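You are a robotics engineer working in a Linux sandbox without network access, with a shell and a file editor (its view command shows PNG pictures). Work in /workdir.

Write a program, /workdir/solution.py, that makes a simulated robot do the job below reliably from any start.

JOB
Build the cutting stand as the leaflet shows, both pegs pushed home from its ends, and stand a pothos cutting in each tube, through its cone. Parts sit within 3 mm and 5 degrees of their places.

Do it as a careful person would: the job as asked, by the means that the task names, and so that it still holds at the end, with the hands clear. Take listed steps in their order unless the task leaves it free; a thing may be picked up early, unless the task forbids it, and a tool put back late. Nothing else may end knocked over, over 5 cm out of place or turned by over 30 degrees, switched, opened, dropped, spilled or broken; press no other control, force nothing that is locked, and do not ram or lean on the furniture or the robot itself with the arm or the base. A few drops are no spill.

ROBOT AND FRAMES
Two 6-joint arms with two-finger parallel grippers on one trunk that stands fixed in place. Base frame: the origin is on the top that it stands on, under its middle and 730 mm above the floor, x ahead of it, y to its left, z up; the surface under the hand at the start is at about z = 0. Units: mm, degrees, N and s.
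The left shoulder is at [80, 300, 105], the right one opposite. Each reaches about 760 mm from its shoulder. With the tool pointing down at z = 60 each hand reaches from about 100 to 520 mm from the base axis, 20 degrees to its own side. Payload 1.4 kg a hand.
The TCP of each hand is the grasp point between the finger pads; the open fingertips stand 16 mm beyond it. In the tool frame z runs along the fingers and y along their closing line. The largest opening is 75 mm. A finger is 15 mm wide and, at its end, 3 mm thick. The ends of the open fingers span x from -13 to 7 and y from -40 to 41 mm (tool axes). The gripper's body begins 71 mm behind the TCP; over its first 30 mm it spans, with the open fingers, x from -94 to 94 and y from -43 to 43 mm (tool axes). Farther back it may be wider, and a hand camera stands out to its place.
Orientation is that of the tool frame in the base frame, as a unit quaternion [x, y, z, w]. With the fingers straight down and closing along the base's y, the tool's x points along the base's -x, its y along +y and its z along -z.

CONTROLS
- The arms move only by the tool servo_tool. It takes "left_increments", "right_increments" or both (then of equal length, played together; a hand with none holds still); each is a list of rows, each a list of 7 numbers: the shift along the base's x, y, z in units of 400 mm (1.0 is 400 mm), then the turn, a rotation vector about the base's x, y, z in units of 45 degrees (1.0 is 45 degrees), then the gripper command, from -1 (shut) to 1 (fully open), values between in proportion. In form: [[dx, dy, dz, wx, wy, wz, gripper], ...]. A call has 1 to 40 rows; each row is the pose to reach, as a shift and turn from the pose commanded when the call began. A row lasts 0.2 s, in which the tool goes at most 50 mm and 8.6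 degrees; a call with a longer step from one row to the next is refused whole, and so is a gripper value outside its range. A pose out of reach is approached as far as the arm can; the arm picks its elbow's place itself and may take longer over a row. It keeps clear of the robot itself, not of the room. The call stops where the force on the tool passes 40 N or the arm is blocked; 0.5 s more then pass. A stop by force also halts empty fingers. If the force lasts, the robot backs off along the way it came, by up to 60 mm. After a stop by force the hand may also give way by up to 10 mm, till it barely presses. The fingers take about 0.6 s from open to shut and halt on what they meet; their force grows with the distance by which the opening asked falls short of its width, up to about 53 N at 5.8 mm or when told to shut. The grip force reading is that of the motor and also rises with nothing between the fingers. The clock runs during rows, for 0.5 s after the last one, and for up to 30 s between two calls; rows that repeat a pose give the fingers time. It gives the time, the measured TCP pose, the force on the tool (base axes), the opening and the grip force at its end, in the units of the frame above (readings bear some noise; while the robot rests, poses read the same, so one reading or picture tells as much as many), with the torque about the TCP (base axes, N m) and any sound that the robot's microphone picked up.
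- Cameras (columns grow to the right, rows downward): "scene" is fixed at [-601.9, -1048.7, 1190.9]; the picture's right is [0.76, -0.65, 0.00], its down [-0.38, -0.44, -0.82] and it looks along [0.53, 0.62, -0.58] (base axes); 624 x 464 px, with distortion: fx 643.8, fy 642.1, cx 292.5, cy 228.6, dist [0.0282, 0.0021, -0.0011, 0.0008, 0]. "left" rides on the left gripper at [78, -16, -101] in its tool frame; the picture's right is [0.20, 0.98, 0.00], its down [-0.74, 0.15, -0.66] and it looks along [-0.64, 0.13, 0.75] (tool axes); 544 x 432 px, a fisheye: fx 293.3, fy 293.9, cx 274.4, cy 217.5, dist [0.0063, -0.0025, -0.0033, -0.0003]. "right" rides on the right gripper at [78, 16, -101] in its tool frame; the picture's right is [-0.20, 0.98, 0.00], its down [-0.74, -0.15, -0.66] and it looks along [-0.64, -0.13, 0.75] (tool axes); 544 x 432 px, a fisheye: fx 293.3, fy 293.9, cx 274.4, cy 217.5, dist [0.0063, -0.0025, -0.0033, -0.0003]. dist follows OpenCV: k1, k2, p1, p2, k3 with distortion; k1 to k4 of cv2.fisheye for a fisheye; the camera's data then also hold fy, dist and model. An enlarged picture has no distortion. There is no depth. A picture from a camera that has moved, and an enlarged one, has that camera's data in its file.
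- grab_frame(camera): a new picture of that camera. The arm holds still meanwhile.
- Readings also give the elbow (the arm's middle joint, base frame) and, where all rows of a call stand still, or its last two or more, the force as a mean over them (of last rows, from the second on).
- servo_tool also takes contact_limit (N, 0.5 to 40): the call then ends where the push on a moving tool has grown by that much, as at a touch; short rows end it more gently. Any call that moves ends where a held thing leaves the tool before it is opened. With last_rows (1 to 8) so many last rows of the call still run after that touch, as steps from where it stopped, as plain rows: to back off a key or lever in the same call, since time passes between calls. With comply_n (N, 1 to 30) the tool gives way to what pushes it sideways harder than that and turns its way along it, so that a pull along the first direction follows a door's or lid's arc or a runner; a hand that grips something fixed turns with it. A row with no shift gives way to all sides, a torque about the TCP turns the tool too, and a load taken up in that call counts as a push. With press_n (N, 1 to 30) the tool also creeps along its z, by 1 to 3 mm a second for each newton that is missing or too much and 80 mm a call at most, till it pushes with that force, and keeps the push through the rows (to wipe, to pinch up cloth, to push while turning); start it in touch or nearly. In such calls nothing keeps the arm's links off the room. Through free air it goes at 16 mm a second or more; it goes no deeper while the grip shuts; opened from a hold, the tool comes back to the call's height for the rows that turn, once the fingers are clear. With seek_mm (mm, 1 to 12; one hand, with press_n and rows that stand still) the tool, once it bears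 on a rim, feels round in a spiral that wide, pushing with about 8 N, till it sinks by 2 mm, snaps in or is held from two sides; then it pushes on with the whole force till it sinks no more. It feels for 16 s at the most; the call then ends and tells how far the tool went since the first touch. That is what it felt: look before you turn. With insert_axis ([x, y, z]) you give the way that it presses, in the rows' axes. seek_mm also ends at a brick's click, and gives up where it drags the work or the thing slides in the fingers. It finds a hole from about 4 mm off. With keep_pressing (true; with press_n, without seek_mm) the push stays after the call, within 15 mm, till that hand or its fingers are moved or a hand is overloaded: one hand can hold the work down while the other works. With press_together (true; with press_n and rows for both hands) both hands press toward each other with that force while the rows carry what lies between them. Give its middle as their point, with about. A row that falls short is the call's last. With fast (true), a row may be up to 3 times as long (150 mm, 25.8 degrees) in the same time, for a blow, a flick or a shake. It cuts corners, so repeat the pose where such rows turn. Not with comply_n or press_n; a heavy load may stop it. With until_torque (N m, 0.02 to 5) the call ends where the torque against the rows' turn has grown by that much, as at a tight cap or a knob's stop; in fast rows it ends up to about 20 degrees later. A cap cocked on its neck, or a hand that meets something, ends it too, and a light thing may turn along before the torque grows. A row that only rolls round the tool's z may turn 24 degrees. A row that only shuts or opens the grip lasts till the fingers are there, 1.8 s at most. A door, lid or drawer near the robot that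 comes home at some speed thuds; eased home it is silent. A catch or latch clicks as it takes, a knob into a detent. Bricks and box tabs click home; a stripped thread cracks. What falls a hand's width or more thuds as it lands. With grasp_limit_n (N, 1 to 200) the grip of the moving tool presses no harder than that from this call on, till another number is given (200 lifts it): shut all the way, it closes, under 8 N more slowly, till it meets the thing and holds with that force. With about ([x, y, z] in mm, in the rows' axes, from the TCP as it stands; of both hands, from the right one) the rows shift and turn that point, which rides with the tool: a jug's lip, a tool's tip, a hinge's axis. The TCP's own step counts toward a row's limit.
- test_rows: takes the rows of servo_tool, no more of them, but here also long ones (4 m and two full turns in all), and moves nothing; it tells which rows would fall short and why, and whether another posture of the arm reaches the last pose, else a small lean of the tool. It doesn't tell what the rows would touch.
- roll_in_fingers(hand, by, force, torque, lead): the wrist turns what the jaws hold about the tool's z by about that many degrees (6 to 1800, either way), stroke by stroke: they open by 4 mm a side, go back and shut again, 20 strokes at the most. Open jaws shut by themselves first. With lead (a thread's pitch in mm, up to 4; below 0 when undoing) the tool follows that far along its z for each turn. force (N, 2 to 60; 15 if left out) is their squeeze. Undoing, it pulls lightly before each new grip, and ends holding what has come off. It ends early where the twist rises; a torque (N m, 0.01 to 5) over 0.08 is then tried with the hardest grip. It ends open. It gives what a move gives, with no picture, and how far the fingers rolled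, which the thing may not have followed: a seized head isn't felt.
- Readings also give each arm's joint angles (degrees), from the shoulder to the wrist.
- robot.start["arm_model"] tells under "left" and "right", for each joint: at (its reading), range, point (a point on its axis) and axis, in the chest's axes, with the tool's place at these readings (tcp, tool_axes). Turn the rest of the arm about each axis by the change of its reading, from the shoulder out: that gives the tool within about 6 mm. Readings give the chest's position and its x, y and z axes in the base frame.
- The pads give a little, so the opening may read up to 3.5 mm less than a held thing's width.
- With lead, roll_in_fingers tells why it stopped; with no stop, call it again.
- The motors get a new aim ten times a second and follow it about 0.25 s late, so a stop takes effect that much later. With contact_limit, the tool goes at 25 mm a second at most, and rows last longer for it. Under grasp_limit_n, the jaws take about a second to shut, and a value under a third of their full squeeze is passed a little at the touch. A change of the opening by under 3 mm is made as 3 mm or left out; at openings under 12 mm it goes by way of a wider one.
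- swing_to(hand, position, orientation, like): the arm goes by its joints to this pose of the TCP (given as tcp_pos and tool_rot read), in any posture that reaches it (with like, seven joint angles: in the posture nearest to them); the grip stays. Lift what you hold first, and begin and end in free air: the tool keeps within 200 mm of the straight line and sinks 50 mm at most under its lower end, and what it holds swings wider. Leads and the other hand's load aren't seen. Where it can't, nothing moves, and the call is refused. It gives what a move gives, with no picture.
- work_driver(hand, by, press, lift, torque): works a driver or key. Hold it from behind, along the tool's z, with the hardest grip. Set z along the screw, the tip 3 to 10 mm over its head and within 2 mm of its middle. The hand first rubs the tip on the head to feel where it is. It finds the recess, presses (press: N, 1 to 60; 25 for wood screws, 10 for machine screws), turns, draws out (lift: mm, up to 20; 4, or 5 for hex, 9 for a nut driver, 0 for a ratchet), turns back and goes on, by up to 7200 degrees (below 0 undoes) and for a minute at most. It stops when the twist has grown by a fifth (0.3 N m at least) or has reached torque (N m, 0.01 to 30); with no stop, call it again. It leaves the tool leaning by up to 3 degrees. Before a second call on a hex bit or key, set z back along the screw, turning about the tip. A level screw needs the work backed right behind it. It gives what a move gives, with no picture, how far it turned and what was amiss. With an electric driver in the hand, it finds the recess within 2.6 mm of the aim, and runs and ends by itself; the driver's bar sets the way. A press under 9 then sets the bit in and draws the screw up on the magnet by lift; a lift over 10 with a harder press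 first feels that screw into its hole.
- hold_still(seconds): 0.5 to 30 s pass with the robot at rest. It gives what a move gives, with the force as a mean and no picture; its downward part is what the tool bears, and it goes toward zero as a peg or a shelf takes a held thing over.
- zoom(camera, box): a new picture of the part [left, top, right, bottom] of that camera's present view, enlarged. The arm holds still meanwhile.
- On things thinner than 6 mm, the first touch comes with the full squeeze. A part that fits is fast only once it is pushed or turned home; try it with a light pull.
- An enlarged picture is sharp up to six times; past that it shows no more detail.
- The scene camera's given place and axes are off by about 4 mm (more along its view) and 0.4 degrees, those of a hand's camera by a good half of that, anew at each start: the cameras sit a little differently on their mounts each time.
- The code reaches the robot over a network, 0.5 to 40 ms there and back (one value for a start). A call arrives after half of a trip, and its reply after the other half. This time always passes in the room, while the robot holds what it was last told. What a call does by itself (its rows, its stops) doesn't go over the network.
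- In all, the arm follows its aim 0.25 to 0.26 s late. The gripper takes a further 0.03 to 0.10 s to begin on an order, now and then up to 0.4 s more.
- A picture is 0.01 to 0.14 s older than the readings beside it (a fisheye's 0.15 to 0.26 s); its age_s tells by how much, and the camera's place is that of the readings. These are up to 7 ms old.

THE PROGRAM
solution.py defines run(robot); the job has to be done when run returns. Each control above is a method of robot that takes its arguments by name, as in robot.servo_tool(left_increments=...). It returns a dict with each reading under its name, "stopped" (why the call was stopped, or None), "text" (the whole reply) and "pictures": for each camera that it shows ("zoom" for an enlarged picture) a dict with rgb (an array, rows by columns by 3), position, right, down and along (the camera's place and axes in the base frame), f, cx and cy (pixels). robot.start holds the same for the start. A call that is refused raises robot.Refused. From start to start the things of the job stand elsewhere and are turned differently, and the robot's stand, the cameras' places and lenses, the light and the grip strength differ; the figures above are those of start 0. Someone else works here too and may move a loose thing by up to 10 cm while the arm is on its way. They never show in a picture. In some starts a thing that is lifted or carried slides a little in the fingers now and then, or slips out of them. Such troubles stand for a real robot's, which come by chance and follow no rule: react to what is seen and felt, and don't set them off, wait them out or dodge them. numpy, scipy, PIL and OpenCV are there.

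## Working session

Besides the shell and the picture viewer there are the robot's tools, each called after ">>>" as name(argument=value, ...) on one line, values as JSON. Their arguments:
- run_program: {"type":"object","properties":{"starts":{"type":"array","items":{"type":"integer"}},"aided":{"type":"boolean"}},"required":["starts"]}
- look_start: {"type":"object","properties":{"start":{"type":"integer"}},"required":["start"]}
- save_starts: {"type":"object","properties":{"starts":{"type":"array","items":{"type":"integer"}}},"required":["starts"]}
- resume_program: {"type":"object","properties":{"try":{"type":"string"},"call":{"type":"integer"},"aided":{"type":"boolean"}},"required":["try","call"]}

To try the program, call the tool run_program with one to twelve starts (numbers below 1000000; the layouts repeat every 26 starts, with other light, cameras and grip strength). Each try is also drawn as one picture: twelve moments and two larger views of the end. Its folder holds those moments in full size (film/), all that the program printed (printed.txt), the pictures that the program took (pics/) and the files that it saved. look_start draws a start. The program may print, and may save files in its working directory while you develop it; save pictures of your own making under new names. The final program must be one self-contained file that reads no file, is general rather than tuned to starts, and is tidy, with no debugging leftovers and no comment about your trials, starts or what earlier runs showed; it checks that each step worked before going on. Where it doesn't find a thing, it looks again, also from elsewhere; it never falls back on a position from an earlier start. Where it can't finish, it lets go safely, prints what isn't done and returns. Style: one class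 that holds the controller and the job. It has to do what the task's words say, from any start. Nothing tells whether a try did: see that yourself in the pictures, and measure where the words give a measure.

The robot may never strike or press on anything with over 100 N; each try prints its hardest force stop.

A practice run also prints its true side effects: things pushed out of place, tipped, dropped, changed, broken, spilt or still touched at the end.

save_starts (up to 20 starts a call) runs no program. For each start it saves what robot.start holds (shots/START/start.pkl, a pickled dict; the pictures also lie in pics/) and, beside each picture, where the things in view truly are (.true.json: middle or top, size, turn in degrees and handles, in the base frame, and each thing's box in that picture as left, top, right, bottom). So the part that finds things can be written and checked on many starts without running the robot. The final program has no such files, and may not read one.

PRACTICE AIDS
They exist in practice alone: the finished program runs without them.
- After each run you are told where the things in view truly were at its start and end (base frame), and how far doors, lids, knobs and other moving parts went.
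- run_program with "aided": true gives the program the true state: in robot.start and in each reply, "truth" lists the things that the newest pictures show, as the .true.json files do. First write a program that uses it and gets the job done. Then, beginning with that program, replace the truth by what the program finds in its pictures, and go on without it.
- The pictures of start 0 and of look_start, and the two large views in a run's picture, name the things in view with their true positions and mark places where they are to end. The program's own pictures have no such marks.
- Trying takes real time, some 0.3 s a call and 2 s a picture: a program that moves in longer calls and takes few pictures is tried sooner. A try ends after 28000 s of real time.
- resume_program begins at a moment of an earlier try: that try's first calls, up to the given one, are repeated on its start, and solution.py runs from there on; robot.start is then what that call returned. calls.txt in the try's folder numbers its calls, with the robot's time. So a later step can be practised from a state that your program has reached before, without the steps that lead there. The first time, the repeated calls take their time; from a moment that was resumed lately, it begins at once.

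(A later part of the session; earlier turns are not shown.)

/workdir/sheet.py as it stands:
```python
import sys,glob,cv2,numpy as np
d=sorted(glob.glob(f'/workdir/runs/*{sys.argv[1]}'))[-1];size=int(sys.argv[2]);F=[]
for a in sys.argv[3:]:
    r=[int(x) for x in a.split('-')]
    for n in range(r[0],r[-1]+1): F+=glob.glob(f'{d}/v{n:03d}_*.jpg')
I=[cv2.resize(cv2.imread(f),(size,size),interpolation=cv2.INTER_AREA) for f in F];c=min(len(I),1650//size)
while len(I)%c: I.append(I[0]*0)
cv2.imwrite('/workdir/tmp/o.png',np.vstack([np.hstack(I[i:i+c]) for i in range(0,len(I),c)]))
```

```bash
cd /workdir
for s in 9 13 1 2 4 7 8 10; do echo "--- $s"; grep -E "===|REPLY|FAILED|missing" runs/023_start$s/log.txt | grep -v "take ===.*True" | sed -E 's/mount === //; s/set_down === /dn:/' | cut -c1-110 | tr '\n' ';' ; echo; done
```

```text
--- 9
[176 281s] missing [] cpu 40.254463529;[206 363s] upright8 True;[236 435s] upright7 True;[324 677s] rail5 True;[346 721s] dn:peg14 True;[392 825s] peg14 True;[415 867s] dn:peg15 True;[464 975s] peg15 True;[503 1090s] go FAILED right [ 55.4   8.4 130.1  -3.8  53.8  38.7];[514 1142s] go FAILED right [ 54.    8.5 126.2   4.6  49.9  41.6];[534 1219s] plate9 True;[571 1332s] tube17 True;[608 1441s] tube19 True;[644 1541s] tube18 True;[678 1599s] dn:cutting22 True;[724 1728s] tube16 True;[753 1794s] cone13 True;[784 1864s] cone11 True;
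--- 13
[213 427s] missing [] cpu 56.508161515;[243 504s] upright8 True;[273 582s] upright7 True;[318 695s] rail5 True;[363 789s] peg15 True;
--- 1
[178 343s] missing [] cpu 48.190538246;[212 443s] upright8 True;[245 539s] upright7 True;[314 745s] rail5 True;[338 783s] find_lost === peg14 (354.9,-97.1,0.0 yaw -13.6 tilt 0.0);[338 783s] take === peg14 False;[382 878s] peg15 True;[403 920s] dn:peg14 True;[424 955s] dn:peg14 True;[444 990s] dn:peg14 True;[464 1024s] dn:peg14 True;[485 1059s] dn:peg14 True;[506 1095s] dn:peg14 True;[528 1128s] dn:peg14 True;[549 1161s] dn:peg14 True;[569 1203s] dn:peg14 True;[589 1245s] dn:peg14 True;[610 1287s] dn:peg14 True;[630 1330s] dn:peg14 True;[650 1367s] dn:peg14 True;[672 1407s] dn:peg14 True;[692 1444s] dn:peg14 True;[712 1485s] dn:peg14 True;[732 1521s] dn:peg14 True;[754 1561s] dn:peg14 True;[775 1601s] dn:peg14 True;[795 1634s] dn:peg14 True;
--- 2
[179 335s] missing [] cpu 49.777193566;[212 430s] upright8 True;[243 510s] upright7 True;[277 588s] rail5 True;[326 694s] peg15 True;[372 801s] peg14 True;[385 820s] go FAILED right [ 53.3  -1.1 129.7  16.8  38.4  41.5];[405 881s] plate9 True;[444 995s] tube17 True;[480 1091s] tube16 True;[516 1196s] tube19 True;[569 1371s] tube18 True;[610 1463s] cone13 True;
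--- 4
[178 340s] missing [] cpu 48.111380932;[213 443s] upright8 True;[243 524s] upright7 True;[341 782s] rail5 True;[375 831s] find_lost === peg15 (231.9,-597.9,0.1 yaw -137.7 tilt 0.0);[375 831s] take === peg15 False;[422 942s] peg14 True;[472 1061s] peg15 True;[502 1135s] plate9 True;[586 1402s] tube17 True;[603 1431s] REPLY servo_tool tcp [658.5, 137.4, 133.4] [282.8, -404.8, 390.0] {} stopped in row 1 (left hand):;
--- 7
[175 332s] missing [] cpu 45.030617816;[221 453s] upright8 True;[253 550s] upright7 True;[290 634s] rail5 True;[341 753s] peg15 True;[388 865s] peg14 True;[404 895s] go FAILED right [60.  25.5 96.  28.1 42.3 48.6];[435 1028s] plate9 True;[472 1134s] tube16 True;[510 1249s] tube17 True;[545 1357s] tube18 True;[580 1473s] tube19 True;
--- 8
[174 333s] missing [] cpu 46.712000913;[221 459s] upright8 True;[253 564s] upright7 True;
--- 10
[180 351s] missing [] cpu 46.889546837;[212 440s] upright8 True;[244 534s] upright7 True;
```

```bash
cd /workdir; for s in 2; do tac runs/023_start$s/log.txt | sed '/mount === tube/q' | tac | grep -v "^  " | grep -v set_fingers| cut -c1-190 | head -70; done
```

```text
[569 1371s] mount === tube18 True
[570 1373s] CHECKPOINT take cone13 (416.4,-454.6,0.1 yaw -0.0 tilt 0.0) right cost 2.5 seat tcp [ 0.  0. 26.] lean 40 a [-25.   8. 127.   6.  -6.  -8.] in [0. 0. 1.] out [-0.6 -0.2  0.8] cal
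[574 1380s] settle False [-0.7  1.5  0.9] rot [-0.1 -0.1  0.1]
[575 1380s] locate cone 1 pic 75 share 0.73 n 249 moved [ 0.8 -1.1  0.5 -0.1 -0.1  0. ] (417.3,-455.8,0.5 yaw 0.0 tilt 0.2)
[577 1384s] settle True [-0.7  0.5  0.4] rot [0.1 0.1 0. ]
[580 1389s] settle False [-0.7  1.  -0.3] rot [ 0.1 -0.1  0.1]
[583 1394s] held pic 76 share 0.68 n 228 slid [ 3.6  0.7 -5.   0.3  0.8 -0.3]
[583 1394s] take === cone13 True
[585 1401s] settle False [-1.1 -0.7 -1.6] rot [-0.3  0.6  0.1]
[586 1402s] held pic 77 share 0.60 n 195 slid [-0.2 -0.   0.   0.4 -0.2 -0.3]
[587 1403s] locate stand 1 pic 78 share 0.79 n 459 moved [0.3 1.  0.7 0.2 0.1 0.1] (367.3,-73.9,0.0 yaw -91.0 tilt 0.3)
[591 1415s] settle True [ 0.2  0.  -0.7] rot [-0.2  0.1 -0. ]
[593 1422s] left_to_go 10.1 [ 0.1  1.6 10.1  0.6  0.3 -0.2] F [-1.1, -0.6, -1.4] w 42.8
[596 1428s] settle True [ 0.7 -0.5 -0.3] rot [-0.  -0.1 -0.1]
[597 1429s] held pic 79 share 0.58 n 185 slid [-2.8  0.1  3.4 -0.1 -1.3  0.1]
[598 1430s] locate stand 1 pic 80 share 0.81 n 481 moved [ 0.3  0.3  0.2  0.1 -0.  -0.1] (367.6,-74.2,0.2 yaw -91.0 tilt 0.4)
[600 1435s] settle True [-0.7  0.2 -0.3] rot [ 0.1  0.2 -0.1]
[602 1443s] left_to_go 5.6 [ 0.7 -1.1  5.6 -0.5 -0.4  0.2] F [-0.1, -0.4, -1.1] w 42.8
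[603 1448s] left_to_go 2.2 [-0.5  1.4  2.2  0.2  0.3 -0.1] F [-0.2, -0.5, -0.9] w 42.8
[604 1453s] left_to_go -2.2 [ 0.  -0.9 -2.2 -0.5  0.1 -0.1] F [1.2, 0.1, 0.2] w 42.8
[608 1461s] settle False [1.  0.2 1.8] rot [ 0.3 -0.3  0.1]
[609 1462s] locate stand 1 pic 81 share 0.79 n 546 moved [ 0.3  0.3  0.1  0.1  0.1 -0.2] (367.9,-74.5,0.3 yaw -91.2 tilt 0.5)
[610 1463s] locate cone 1 pic 82 share 0.64 n 219 moved [ 1.4  0.5 -0.9  0.  -0.1 -0. ] (365.5,-182.8,111.0 yaw 13.6 tilt 0.1)
[610 1463s] mount === cone13 True
[611 1465s] CHECKPOINT take cone11 (416.8,-354.9,-0.1 yaw 0.0 tilt 0.0) right cost 2.6 seat tcp [ 0.  0. 26.] lean 30 a [-10.   8. 122.  21.  -5.  -9.] in [-0.3  0.   1. ] out [-0.4 -0.2  0.
[614 1471s] settle False [1.  0.8 1.7] rot [-0.  -0.4 -0.1]
[615 1472s] locate cone 1 pic 83 share 0.68 n 260 moved [ 1.   2.5  0.8 -0.  -0.3 -0. ] (417.9,-352.4,0.7 yaw 0.0 tilt 0.3)
[617 1475s] settle True [-0.3  0.6  0.9] rot [-0.1 -0.2  0.1]
[620 1481s] settle True [-0.1 -0.5  0.4] rot [ 0.1 -0.1 -0. ]
[623 1485s] held pic 84 share 0.51 n 178 slid [ 1.8  0.6 -1.4 -0.3  0.6  0.2]
[623 1485s] take === cone11 True
[625 1494s] settle False [ 0.  -0.2 -1.6] rot [-0.1  0.2  0. ]
[626 1495s] held pic 85 share 0.52 n 186 slid [ 2.2  0.  -2.9  0.7  0.8 -0.4]
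[627 1497s] locate stand 1 pic 86 share 0.75 n 617 moved [-0.8 -0.9 -0.1 -0.1 -0.1  0.2] (367.1,-73.7,0.3 yaw -90.9 tilt 0.4)
[631 1511s] settle True [-0.1 -0.   0. ] rot [ 0.1  0.1 -0.1]
[633 1522s] left_to_go 10.5 [-0.4  2.  10.5  0.7  0.1  0.1] F [0.1, 0.7, 2.0] w 42.0
[636 1529s] settle True [ 0.8 -0.1  0.8] rot [ 0.  -0.1 -0. ]
[637 1530s] held pic 87 share 0.54 n 189 slid [-0.3 -0.2  0.3  0.3 -0.2 -0.2]
[638 1532s] locate stand 1 pic 88 share 0.73 n 608 moved [ 0.2 -0.6 -0.1 -0.5 -0.  -0.1] (366.4,-73.8,0.2 yaw -91.0 tilt 0.1)
[640 1538s] settle True [-0.3 -0.5 -0.5] rot [-0.1  0.2 -0.1]
[642 1548s] left_to_go 10.3 [-0.5  1.5 10.3  0.6  0.3 -0.2] F [0.2, 0.4, 1.8] w 42.0
[645 1558s] settle True [-0.1 -0.   0.2] rot [ 0.  -0.1 -0.1]
[646 1559s] held pic 89 share 0.51 n 178 slid [ 0.2 -0.2 -0.2  0.5  0.2 -0.3]
[647 1560s] locate stand 1 pic 90 share 0.74 n 625 moved [-0.4  0.5  0.1 -0.1  0.1  0.1] (366.9,-73.4,0.3 yaw -91.0 tilt 0.1)
[649 1568s] settle True [-0.1  0.5 -0.8] rot [-0.1  0.   0.2]
[651 1580s] left_to_go 10.7 [-0.5  1.6 10.7  0.7  0.2  0.2] F [0.4, 0.9, 2.2] w 42.0
[654 1589s] settle True [-0.3  0.2 -0.4] rot [ 0.  -0.1  0.2]
[655 1590s] held pic 91 share 0.54 n 190 slid [ 0.2 -0.2 -0.4  0.2 -0.1 -0.2]
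[656 1591s] locate stand 1 pic 92 share 0.73 n 614 moved [ 0.4 -0.2  0.1 -0.  -0.   0. ] (366.7,-73.9,0.4 yaw -91.0 tilt 0.1)
[659 1603s] settle True [-0.1  0.1  0.1] rot [ 0.  -0.   0.3]
[661 1612s] left_to_go 10.6 [-0.9  2.3 10.6  0.8  0.3 -0. ] F [0.7, -0.7, -0.5] w 42.0
[664 1619s] settle True [-0.  -0.7  0.2] rot [-0.2 -0.  -0. ]
[665 1620s] held pic 93 share 0.53 n 187 slid [ 0.3 -0.1 -0.4  0.   0.1 -0. ]
[666 1621s] locate stand 1 pic 94 share 0.72 n 597 moved [-0.6 -0.4  0.1 -0.2 -0.   0. ] (366.3,-73.3,0.4 yaw -90.9 tilt 0.3)
[668 1628s] settle True [0.3 0.2 0.6] rot [-0.1  0.1 -0.2]
[670 1639s] left_to_go 10.5 [-0.7  2.5 10.5  1.   0.4 -0.1] F [-1.6, -0.2, -0.4] w 42.0
[673 1648s] settle False [ 0.7 -0.2 -1.1] rot [-0.1  0.1  0. ]
[674 1649s] held pic 95 share 0.52 n 180 slid [-1.1  0.3  1.6 -0.4 -0.3  0.3]
[675 1650s] locate stand 1 pic 96 share 0.70 n 579 moved [ 0.9  0.7  0.2 -0.1  0.  -0.2] (366.9,-74.1,0.7 yaw -91.1 tilt 0.4)
[678 1661s] settle True [ 0.2 -0.1 -0.3] rot [-0.  -0.1  0. ]
[680 1670s] left_to_go 10.0 [ 0.4  1.2 10.   0.5  0.2 -0.2] F [-1.0, 0.6, 0.1] w 42.0
[681 1672s] Traceback (most recent call last):
RuntimeError: the cone does not go into its seat
```

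```bash
cd /workdir; python3 sheet.py 023_start2 540 75-76 82 84-86
```

```text
(no output)
```

View /workdir/tmp/o.png

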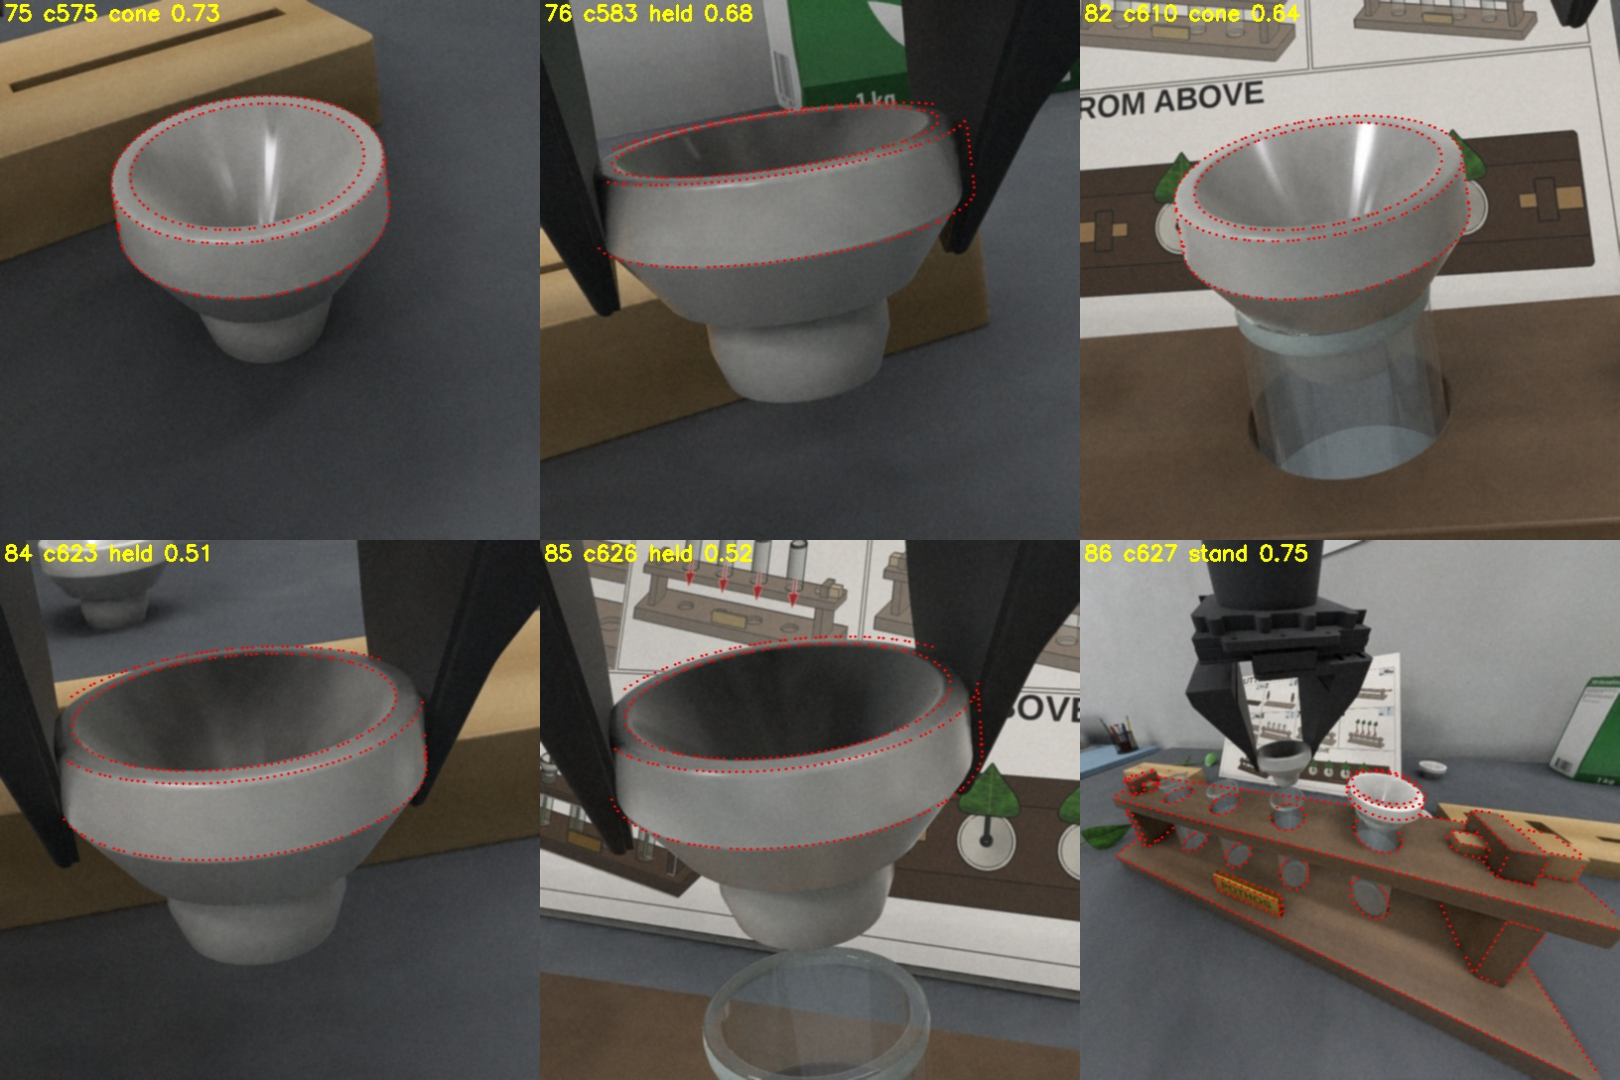

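```bash
cd /workdir; for s in 9 13 1 2 4 7 8 10; do echo "--- $s"; sed -n '/take rail/,/mount === rail/p' runs/023_start$s/log.txt | grep -E "CHECK|left_to_go|locate stand|FAILED" | sed -E 's/^\[([0-9]+) [0-9]+s\]/\1/; s/ w [0-9.]+$//; s/locate stand 1 //; s/left_to_go/go/; s/ \([-0-9.,]+ yaw.*\)$//' | cut -c1-130 | head -22; done
```

```text
--- 9
237 CHECKPOINT take rail5 (287.6,-48.3,-0.5 yaw -90.0 tilt 0.1) right cost 5.5 seat tcp [-4.  0. 19.] lean 18 a [ 46.  14. 113.  4
253 pic 20 share 1.00 n 219 moved [-0.3 -0.5 -0.4  0.  -0.1 -0.2]
260 go 24.1 [ 1.1 -1.8 21.2 -0.8 -1.   0.3] F [-1.4, -1.8, -1.9]
261 go 17.0 [-0.3  0.5 16.9  0.1  0.  -0. ] F [1.0, 0.6, -1.4]
262 go 21.4 [-0.9  0.1 17.  -0.   1.5  0.2] F [1.0, 0.6, -1.4]
267 pic 23 share 0.99 n 218 moved [-0.4  0.3 -0.1  0.1 -0.1  0.1]
274 go 23.7 [ 0.4 -1.5 21.6 -0.8 -0.7  0.2] F [0.6, 1.0, -1.3]
275 go 16.4 [ 0.4  0.6 16.1  0.3  0.1 -0. ] F [3.2, 2.1, -1.5]
276 go 25.6 [-1.1 -0.3 15.6  0.   3.3  0.3] F [3.2, 2.1, -1.5]
281 pic 26 share 0.94 n 229 moved [-1.1 -0.1 -0.   0.   0.1  0.1]
288 go 24.8 [-0.7 -1.3 22.5 -0.6 -0.8  0.2] F [-2.0, -1.7, -2.6]
289 go 16.2 [-0.  -0.3 15.5  0.  -0.2  0. ] F [0.2, 0.5, -1.9]
290 go 24.7 [-0.3  0.1 15.3  0.1  3.1  0.2] F [0.2, 0.5, -1.9]
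295 pic 29 share 0.92 n 235 moved [ 1.   0.4 -0.5  0.1  0.1 -0.1]
301 go 34.1 [-5.1 -1.1 30.4  0.2  1.2  0.4] F [-1.1, -1.4, 0.4]
306 pic 31 share 0.92 n 234 moved [-0.1  0.3 -0.1  0.1  0.   0.1]
313 go 25.9 [-1.3 -0.9 25.3 -0.5 -0.2  0.1] F [0.9, 0.5, -0.5]
314 go 15.3 [-0.1  0.9 15.2  0.1  0.  -0.2] F [1.8, 0.9, -1.1]
315 go 19.3 [-0.9  0.6 15.3  0.3  1.4 -0. ] F [1.8, 0.9, -1.1]
316 go 2.1 [ 0.4  0.8  1.4  0.   0.2 -0.1] F [0.7, 0.4, -1.2]
317 go 0.2 [-0.1 -0.3 -0.5 -0.   0.2 -0.1] F [-1.3, 0.0, 2.1]
318 go -0.1 [-0.5 -0.7 -0.4 -0.   0.1  0. ] F [-1.3, 0.0, 2.1]
--- 13
274 CHECKPOINT take rail5 (242.2,-28.3,0.0 yaw -94.2 tilt 0.0) right cost 4.7 seat tcp [-6.  0. 18.] lean 30 a [ 51.   2. 129.  23
289 pic 20 share 0.99 n 110 moved [-0.2 -0.3  0.   0.   0.  -0.1]
296 go 32.3 [-3.1 -1.8 29.8 -0.4  0.8  0.6] F [-0.5, 0.0, -0.5]
301 pic 22 share 1.00 n 115 moved [-0.6 -0.2 -0.  -0.  -0.  -0. ]
307 go 25.4 [ 2.1 -2.1 21.7 -0.7 -1.2  0.1] F [1.7, -0.4, -1.4]
308 go 17.0 [-1.2  0.5 16.4 -0.   0.2 -0.1] F [1.2, 0.5, -0.7]
309 go 18.8 [-1.7 -0.1 16.5 -0.3  0.8  0.1] F [1.2, 0.5, -0.7]
310 go 4.4 [-0.2  0.9  3.4  0.2  0.3 -0.2] F [1.8, 0.6, -0.8]
311 go 0.3 [ 1.  -1.2 -0.7 -0.2 -0.3  0.1] F [-1.5, -0.7, 0.9]
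312 go -0.5 [ 1.3 -0.8 -0.8 -0.3 -0.1 -0. ] F [-1.5, -0.7, 0.9]
317 pic 25 share 0.97 n 130 moved [ 1.1 -0.4 -0.1  0.  -0.   0. ]
--- 1
246 CHECKPOINT take rail5 (291.6,148.9,-0.1 yaw -95.5 tilt 0.1) left cost 5.2 seat tcp [ 4.  0. 19.] lean 18 a [-48.  23. 107.  62
263 pic 20 share 0.90 n 356 moved [ 1.8  1.8 -0.3  0.3 -0.   0.1]
270 go 36.0 [-0.9  1.9 34.7  1.  -0.5  0.1] F [0.2, 0.0, 1.5]
275 pic 22 share 0.93 n 384 moved [-0.7  0.3 -0.5  0.1 -0.   0.1]
282 go 36.5 [-1.2  0.5 35.5  0.7 -0.3  0. ] F [0.4, -0.6, 1.7]
287 pic 24 share 0.94 n 387 moved [-0.3  0.8  0.5  0.1 -0.1  0.1]
292 go 35.4 [-1.2  1.7 35.   0.9 -0.1 -0.2] F [-0.4, -0.1, 2.6]
297 pic 26 share 0.94 n 386 moved [ 0.3 -1.  -0.6 -0.1  0.  -0.2]
303 go 22.3 [-4.3 -0.2 18.6 -0.8  1.2  0.1] F [0.0, 0.2, -2.5]
304 go 16.5 [-0.1  0.1 16.4  0.1 -0.   0.1] F [0.7, -0.5, -1.9]
305 go 17.0 [ 0.1 -0.2 16.   0.3  0.3  0.1] F [0.7, -0.5, -1.9]
306 go 5.3 [ 1.5 -1.1  4.5  0.4 -0.3 -0.3] F [0.5, 0.3, -1.2]
307 go 0.6 [-1.7 -1.  -1.3 -0.2  0.6 -0.1] F [0.7, -0.2, 1.4]
308 go 1.9 [-1.6 -0.7 -0.9 -0.2  1.  -0. ] F [0.7, -0.2, 1.4]
313 pic 29 share 0.68 n 129 moved [ 0.7  2.6 -0.1  0.   0.   0.6]
--- 2
244 CHECKPOINT take rail5 (251.9,-64.2,0.0 yaw -88.6 tilt 0.0) right cost 5.3 seat tcp [-2.  0. 20.] lean 12 a [ 51.  11. 117.  44
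259 pic 20 share 0.91 n 235 moved [ 0.1 -0.4 -0.1  0.1 -0.1 -0.2]
266 go 26.3 [ 1.3 -1.8 25.  -0.6 -0.4  0.3] F [0.9, 0.7, -0.6]
267 go 14.4 [ 0.3  0.5 14.2 -0.   0.   0. ] F [-0.4, 0.1, -0.5]
268 go 19.3 [-0.3 -0.1 14.4 -0.3 -1.6  0.1] F [-0.4, 0.1, -0.5]
269 go 1.1 [-0.2 -0.   0.9  0.1 -0.   0.1] F [0.6, 1.0, 0.1]
270 go -0.2 [ 1.2 -1.2 -0.2 -0.2 -0.  -0. ] F [-0.1, -0.9, 2.6]
271 go 0.5 [ 0.5 -1.7 -0.2 -0.6 -0.2  0. ] F [-0.1, -0.9, 2.6]
276 pic 23 share 0.97 n 148 moved [-0.5 -0.3  0.1  0.   0.1  0.2]
--- 4
244 CHECKPOINT take rail5 (257.3,-137.8,0.5 yaw -90.3 tilt 0.0) right cost 4.9 seat tcp [-5.  0. 19.] lean 24 a [ 33.  -6. 135.  3
262 pic 20 share 0.98 n 185 moved [ 1.4  1.5  0.1  0.1 -0.  -0.2]
269 go 31.4 [-4.1 -1.8 28.5 -0.2  1.   0.5] F [-1.6, -0.2, -1.2]
270 go 31.9 [-2.2 -0.6 28.3  1.   1.2  0. ] F [-0.5, -0.5, 3.7]
271 go 29.4 [-3.  -1.9 27.5 -0.6  0.6  0.2] F [-1.1, -1.1, 0.9]
273 go 32.2 [-1.  -1.9 25.2 -1.3  2.3  0.2] F [0.7, -0.6, 6.9]
278 pic 23 share 0.98 n 194 moved [ 0.7 -0.1 -0.2  0.  -0.1 -0.2]
284 go 36.9 [-2.1  0.2 34.9  0.5  0.6  0.5] F [1.2, 0.7, 4.9]
289 pic 25 share 0.98 n 183 moved [-0.6 -0.1 -0.1  0.   0.   0. ]
296 go 36.3 [-1.4 -0.1 35.   1.   0.4  0.6] F [1.4, -0.3, 4.0]
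301 pic 27 share 0.99 n 179 moved [0.2 0.2 0.1 0.  0.  0. ]
306 go 35.7 [-0.3 -0.8 35.   0.8  0.2  0.3] F [-0.5, -0.6, 4.3]
311 pic 29 share 0.99 n 181 moved [-0.6 -0.5 -0.1 -0.  -0.   0. ]
318 go 36.3 [-0.6  0.9 35.1  0.7  0.4  0.3] F [-0.8, -0.5, 3.0]
323 pic 31 share 0.98 n 176 moved [-0.7 -0.   0.2  0.1  0.   0.3]
330 go 25.1 [ 2.2 -0.9 22.2 -0.7 -1.   0. ] F [-0.4, 0.1, -2.1]
331 go 16.9 [ 0.9  1.1 16.4 -0.1 -0.2 -0.3] F [1.3, -0.2, -1.2]
332 go 16.9 [ 0.4  0.9 16.3 -0.4  0.2 -0.1] F [1.3, -0.2, -1.2]
333 go 1.8 [ 1.3  0.6  1.7  0.2  0.  -0.1] F [-0.3, -0.9, -1.2]
334 go -0.5 [ 1.  -1.4 -1.2 -0.3 -0.2 -0.1] F [1.2, 0.6, 4.4]
335 go -1.1 [ 0.2 -1.9 -1.1 -0.4 -0.   0.1] F [1.2, 0.6, 4.4]
340 pic 34 share 0.97 n 136 moved [ 0.3  1.1  0.1  0.   0.  -0.2]
--- 7
254 CHECKPOINT take rail5 (286.0,112.2,0.9 yaw -90.5 tilt 0.1) left cost 5.0 seat tcp [-6.  0. 18.] lean 30 a [-31.   0. 130.  33.
272 pic 24 share 1.00 n 114 moved [ 0.9  0.8 -0.  -0.   0.   0.2]
279 go 24.0 [-3.3 -1.8 20.  -0.9  1.3  0.1] F [0.1, 0.9, -1.5]
280 go 13.9 [-0.4  0.4 13.6 -0.1  0.1  0.1] F [-0.4, 0.8, -1.3]
281 go 14.4 [ 0.2 -0.1 13.7 -0.6 -0.2 -0. ] F [-0.4, 0.8, -1.3]
282 go 2.3 [-1.5  0.7  1.9  0.   0.1  0.2] F [0.6, -0.2, -0.7]
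283 go -0.6 [-0.9 -1.3 -0.6 -0.1 -0.   0.1] F [-0.3, 0.3, 3.2]
284 go -0.6 [-0.1 -1.8 -0.6 -0.2 -0.  -0. ] F [-0.3, 0.3, 3.2]
289 pic 27 share 0.98 n 126 moved [ 2.4  0.1 -0.  -0.  -0.  -0.3]
--- 8
254 CHECKPOINT take rail5 (154.9,20.2,0.3 yaw -101.8 tilt 0.2) right cost 4.5 seat tcp [-6.  0. 18.] lean 30 a [ 72.   2. 130.  18
270 pic 24 share 0.98 n 110 moved [-4.   0.6 -0.  -0.  -0.   0.1]
277 go 39.5 [-1.1  0.3 37.4  1.1  0.7  0.2] F [-1.8, -0.7, 2.5]
282 pic 26 share 0.97 n 113 moved [-1.3  0.7 -0.  -0.  -0.  -0.1]
289 go 39.6 [-1.8 -2.  37.6  0.7  0.7  0.5] F [1.3, 0.7, 4.1]
294 pic 28 share 0.97 n 112 moved [-2.  -0.4 -0.   0.  -0.   0.2]
301 go 39.9 [-1.4 -1.  37.7  1.   0.7  0.3] F [-1.3, 0.2, 2.1]
306 pic 30 share 0.97 n 114 moved [ 0.   0.3 -0.  -0.   0.  -0.2]
313 go 38.9 [-0.7 -1.1 37.2  0.9  0.6  0.6] F [-1.1, -0.6, 2.1]
318 pic 32 share 0.97 n 113 moved [ 0.3  0.2 -0.  -0.  -0.   0. ]
325 go 36.9 [-0.6  1.3 35.7  1.1  0.4 -0. ] F [-1.1, 0.1, 2.0]
330 pic 34 share 1.00 n 32 moved [ 5.7  0.4 -0.1 -0.  -0.   0.2]
334 pic 36 share 1.00 n 4 moved [ 4.8 -2.9 -0.  -0.  -0.  -1.2]
--- 10
245 CHECKPOINT take rail5 (309.2,-126.7,0.3 yaw -100.9 tilt 0.1) right cost 5.6 seat tcp [-6.  0. 18.] lean 30 a [ 27.   1. 131.  
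261 pic 20 share 0.97 n 110 moved [ 2.6  0.1 -0.  -0.  -0.   0.2]
268 go 29.8 [ 1.5 -0.5 28.2 -0.1 -0.5 -0.1] F [0.1, -0.6, 0.4]
269 go 27.4 [-0.   0.4 27.2  1.3  0.1 -0.2] F [-0.1, 0.6, 2.8]
270 go 26.7 [ 0.7  0.8 25.4  0.2 -0.4 -0.4] F [-0.6, 0.0, 1.8]
272 go 35.0 [ 0.9  0.1 24.5  0.2 -3.5 -0.2] F [0.0, 0.8, 9.6]
277 pic 23 share 1.00 n 9 moved [-0.3 -4.7 -0.  -0.  -0.  -1.4]
281 pic 25 share 1.00 n 1 moved [-5.  -1.4 -0.   0.  -0.  -1.2]
```

```bash
cd /workdir; python3 sheet.py 023_start8 400 24 34 && cp tmp/o.png tmp/o1.png; python3 sheet.py 023_start10 400 20 23; python3 -c "
import cv2,numpy as np
cv2.imwrite('/workdir/tmp/o.png',np.hstack([cv2.imread('/workdir/tmp/o1.png'),cv2.imread('/workdir/tmp/o.png')]))"
f() { sed -n "/take $2/,/mount === $2/p" runs/023_start$1/log.txt | grep -E "CHECK|left_to_go|locate|FAILED|held" | sed -E 's/^\[([0-9]+) [0-9]+s\]/\1/; s/locate //; s/left_to_go/go/; s/ \([-0-9.,]+ yaw.*\)$//' | cut -c1-170 | head -$3; }; echo; f 9 plate 34;  echo; f 7 plate 20; echo; f 4 tube17 60
```

```text
465 CHECKPOINT take plate9 (520.8,-495.0,11.1 yaw -87.3 tilt 0.1) right cost 4.3 seat tcp [-0. -6. 29.] lean 55 a [-30.  24. 111.  -4. -26. -20.] in [0. 0. 1.] out [-0.5 
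470 plate 1 pic 60 share 0.87 n 153 moved [-2.7  6.7 -0.2 -1.7 -0.4 -0.7]
480 held pic 61 share 0.93 n 274 slid [-1.2 -0.3 -4.3 -0.5  9.7 -0. ]
484 held pic 62 share 0.88 n 259 slid [ 2.5  0.4  0.4 -0.1  1.4 -0.5]
485 stand 1 pic 63 share 0.82 n 393 moved [-0.5 -2.4  0.4 -0.3  0.2  0. ]
491 go 11.7 [-0.5  1.7 11.7  0.9  0.8 -0.4] F [-2.3, -1.6, 3.0] w 69.0
495 held pic 64 share 0.89 n 272 slid [ 1.6 -0.1 -2.1  0.2  0.3  0.3]
496 stand 1 pic 65 share 0.89 n 460 moved [ 0.5  0.7  0.3 -0.   0.1 -0.3]
502 go 11.8 [ 1.1  5.3 11.8  1.1  0.2 -0.3] F [-1.3, 1.3, 5.5] w 69.0
503 go FAILED right [ 55.4   8.4 130.1  -3.8  53.8  38.7]
506 held pic 66 share 0.93 n 197 slid [-0.2  0.1 -0.1 -0.  -4.7 -0. ]
507 stand 1 pic 67 share 0.86 n 452 moved [-0.6  0.  -0.3 -0.  -0.1  0. ]
513 go 12.2 [ 0.6  6.  12.2  1.5  0.2 -0.5] F [-0.3, 1.3, 2.1] w 69.0
514 go FAILED right [ 54.    8.5 126.2   4.6  49.9  41.6]
517 held pic 68 share 0.86 n 184 slid [ 0.8  0.1 -1.3  0.6 -6.   0.5]
518 stand 1 pic 69 share 0.93 n 472 moved [ 1.2  0.8 -0.1 -0.   0.   0.1]
525 go 2.7 [ 1.4  0.1  2.7 -0.3  0.2 -0.1] F [1.3, -0.6, -1.4] w 69.0
526 go 2.5 [ 1.   0.8  2.5  0.2  0.1 -0.2] F [-1.8, -1.4, -0.6] w 69.0
527 go 2.1 [ 1.1  0.5  2.1  0.3  0.1 -0.2] F [-3.1, -0.6, 1.9] w 69.0
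528 go 1.2 [ 0.8 -0.3  1.2  0.1  0.  -0. ] F [-2.6, -0.3, 4.2] w 69.0
533 stand 1 pic 70 share 0.91 n 496 moved [ 0.4  0.4  0.1  0.2 -0.1 -0. ]
534 plate 1 pic 71 share 0.96 n 178 moved [-0.5 -2.1 -0.4 -3.4  0.3  2. ]

389 CHECKPOINT take plate9 (525.9,-378.1,11.6 yaw -87.3 tilt 0.1) right cost 4.1 seat tcp [-0. -6. 29.] lean 55 a [-13.  17. 122. -12. -13.  -9.] in [-0.5 -0.   0.9] out 
394 plate 1 pic 47 share 0.89 n 163 moved [-0.2 -0.2  0.2 -2.8 -0.1 -0.2]
404 held pic 48 share 0.91 n 258 slid [ 0.5 -0.  -0.1 -0.6 -3.9 -0.2]
404 go FAILED right [60.  25.5 96.  28.1 42.3 48.6]
407 held pic 49 share 0.86 n 237 slid [-0.8 -0.3  1.   0.6  0.1  0.6]
408 stand 1 pic 50 share 0.98 n 278 moved [-0.4  0.4  0.2 -0.2  0.1 -0.1]
415 go 11.3 [-2.1  2.3 11.3  0.7  1.  -0.1] F [0.5, 0.8, 2.4] w 69.2
419 held pic 51 share 0.89 n 254 slid [ 0.9 -0.2 -1.2 -0.2 -0.  -0.3]
420 stand 1 pic 52 share 0.85 n 408 moved [-0.5 -0.6  0.1  0.   0.1  0.3]
426 go 2.9 [ 2.5  1.2  2.9 -0.2 -0.1 -0.2] F [0.4, 0.4, -0.8] w 69.2
427 go 4.0 [ 2.   1.9  4.   0.3 -0.2 -0.2] F [0.1, -2.1, -0.5] w 69.2
428 go 1.8 [ 2.2  1.1  1.8  0.4 -0.  -0. ] F [0.3, -0.3, 1.2] w 69.2
429 go 0.7 [ 1.6  0.2  0.7  0.3 -0.1  0.1] F [-1.1, -2.5, 3.7] w 69.2
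434 stand 1 pic 53 share 0.90 n 497 moved [0.4 0.5 0.5 0.3 0.  0.2]
435 plate 1 pic 54 share 0.91 n 192 moved [-2.5 -1.4  0.1  2.4  0.3  0.8]

503 CHECKPOINT take tube17 (176.0,113.3,0.3 yaw 0.0 tilt 0.0) right cost 2.6 seat tcp [-1.  0. 98.] lean 60 a [ 73.  -1. 131. -10.  -2.  -0.] in [0. 0. 1.] out [0. 0. 1.]
507 tube 1 pic 66 share 0.71 n 224 moved [2.  3.2 0.8 0.2 0.  0. ]
515 held pic 67 share 0.46 n 129 slid [-1.7 -0.4 -2.8 -0.2 -5.8  0.4]
518 held pic 68 share 0.57 n 160 slid [ 2.1 -0.2  2.3 -0.1  0.6  0.1]
519 stand 1 pic 69 share 0.80 n 447 moved [ 0.  -1.1 -0.2 -0.3 -0.   0.2]
525 go 80.4 [-1.3  2.2 80.4  0.9  0.3  0.2] F [-0.5, -0.9, 0.3] w 28.6
529 held pic 70 share 0.56 n 162 slid [-0.1 -0.1  0.1  0.1  0.3 -0.1]
530 stand 1 pic 71 share 0.76 n 424 moved [ 0.2 -0.  -0.3 -0.1 -0.   0. ]
534 go 80.8 [-0.8  4.2 80.8  1.1  0.3 -0. ] F [-0.3, 0.6, 0.9] w 28.6
538 held pic 72 share 0.58 n 166 slid [-0.4 -0.1  0.4  0.   0.6 -0. ]
539 stand 1 pic 73 share 0.79 n 445 moved [ 1.3  0.4 -0.1  0.  -0.1 -0.1]
543 go 80.9 [-2.4  2.8 80.9  0.5  0.4  0.2] F [2.0, -0.4, 3.0] w 28.6
547 held pic 74 share 0.58 n 165 slid [-0.7 -0.2  0.8  0.1  0.7 -0.2]
548 stand 1 pic 75 share 0.82 n 438 moved [-1.8 -1.1 -0.  -0.1  0.   0.2]
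552 go 81.4 [ 0.   3.4 81.4  1.   0.  -0.2] F [-0.6, -0.4, 2.8] w 28.6
556 held pic 76 share 0.55 n 155 slid [-0.1 -0.1  0.1 -0.   0.5  0.1]
557 stand 1 pic 77 share 0.78 n 433 moved [ 0.2  0.1 -0.  -0.  -0.  -0.1]
562 go 83.7 [-0.6  4.3 83.7  1.5  0.2 -0. ] F [1.3, 0.1, 0.6] w 28.4
566 held pic 78 share 0.63 n 182 slid [ 5.2  0.5  0.2  0.1 -0.  -0.3]
567 stand 1 pic 79 share 0.80 n 427 moved [-0.8 -0.3  0.2 -0.   0.   0.1]
571 go 78.6 [ 0.8  1.4 78.6  0.6  0.1 -0.2] F [0.2, -0.7, 0.9] w 28.4
572 go 63.6 [-1.   3.7 63.6  0.8  0.2  0.1] F [0.9, -0.1, 1.4] w 28.4
573 go 57.7 [ 1.1 -0.3 57.7 -0.1 -0.2 -0.1] F [0.0, 0.6, -1.4] w 28.4
574 go 45.0 [ 0.6  3.3 45.   1.  -0.  -0.2] F [1.2, 0.2, 1.1] w 28.4
575 go 38.5 [-0.1 -2.  38.5 -0.5 -0.1  0.2] F [1.0, 0.3, -0.4] w 28.4
576 go 24.0 [-0.1  2.6 24.   0.6  0.  -0.3] F [0.7, -0.3, -0.3] w 28.4
577 go 19.3 [-0.2 -0.8 19.3 -0.1 -0.4  0.2] F [1.5, 0.0, 0.1] w 28.4
578 go 7.4 [-1.5  2.1  7.4  0.9  0.3  0.3] F [0.3, -0.1, 0.5] w 28.4
579 go 2.1 [ 1.7 -2.1  2.1 -0.3 -0.1 -0.3] F [1.9, -0.1, 1.2] w 28.4
580 go 1.5 [-0.3  0.3  1.5  0.1  0.1 -0. ] F [1.1, 0.1, 2.2] w 28.4
585 stand 1 pic 80 share 0.80 n 575 moved [ 0.7  0.9  0.   0.6  0.1 -0.1]
586 tube 1 pic 81 share 0.37 n 85 moved [-1.4 -0.7 -0.7 -1.3  2.  -0. ]
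```

View /workdir/tmp/o.png

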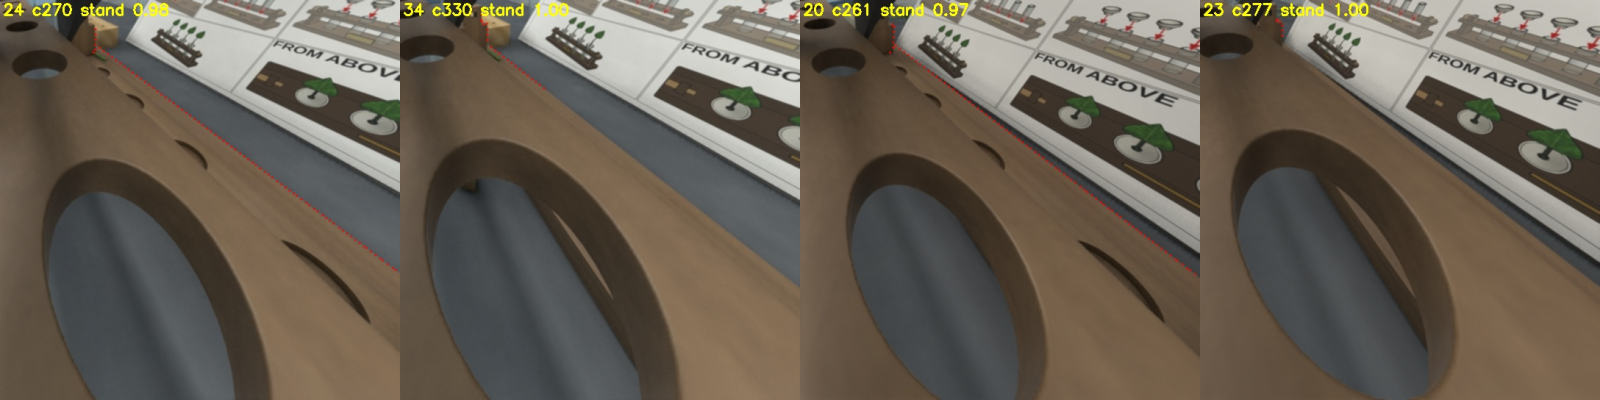

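```bash
cd /workdir; python3 sheet.py 023_start9 400 60-62 68 && cp tmp/o.png tmp/o1.png; python3 sheet.py 023_start4 400 66-68 78 && cp tmp/o.png tmp/o2.png;  python3 sheet.py 023_start7 400 47-48 54 51; python3 -c "
import cv2,numpy as np
cv2.imwrite('/workdir/tmp/o.png',np.vstack([cv2.imread('/workdir/tmp/o%s.png'%k) for k in ('1','','2')]))"
```

```text
(no output)
```

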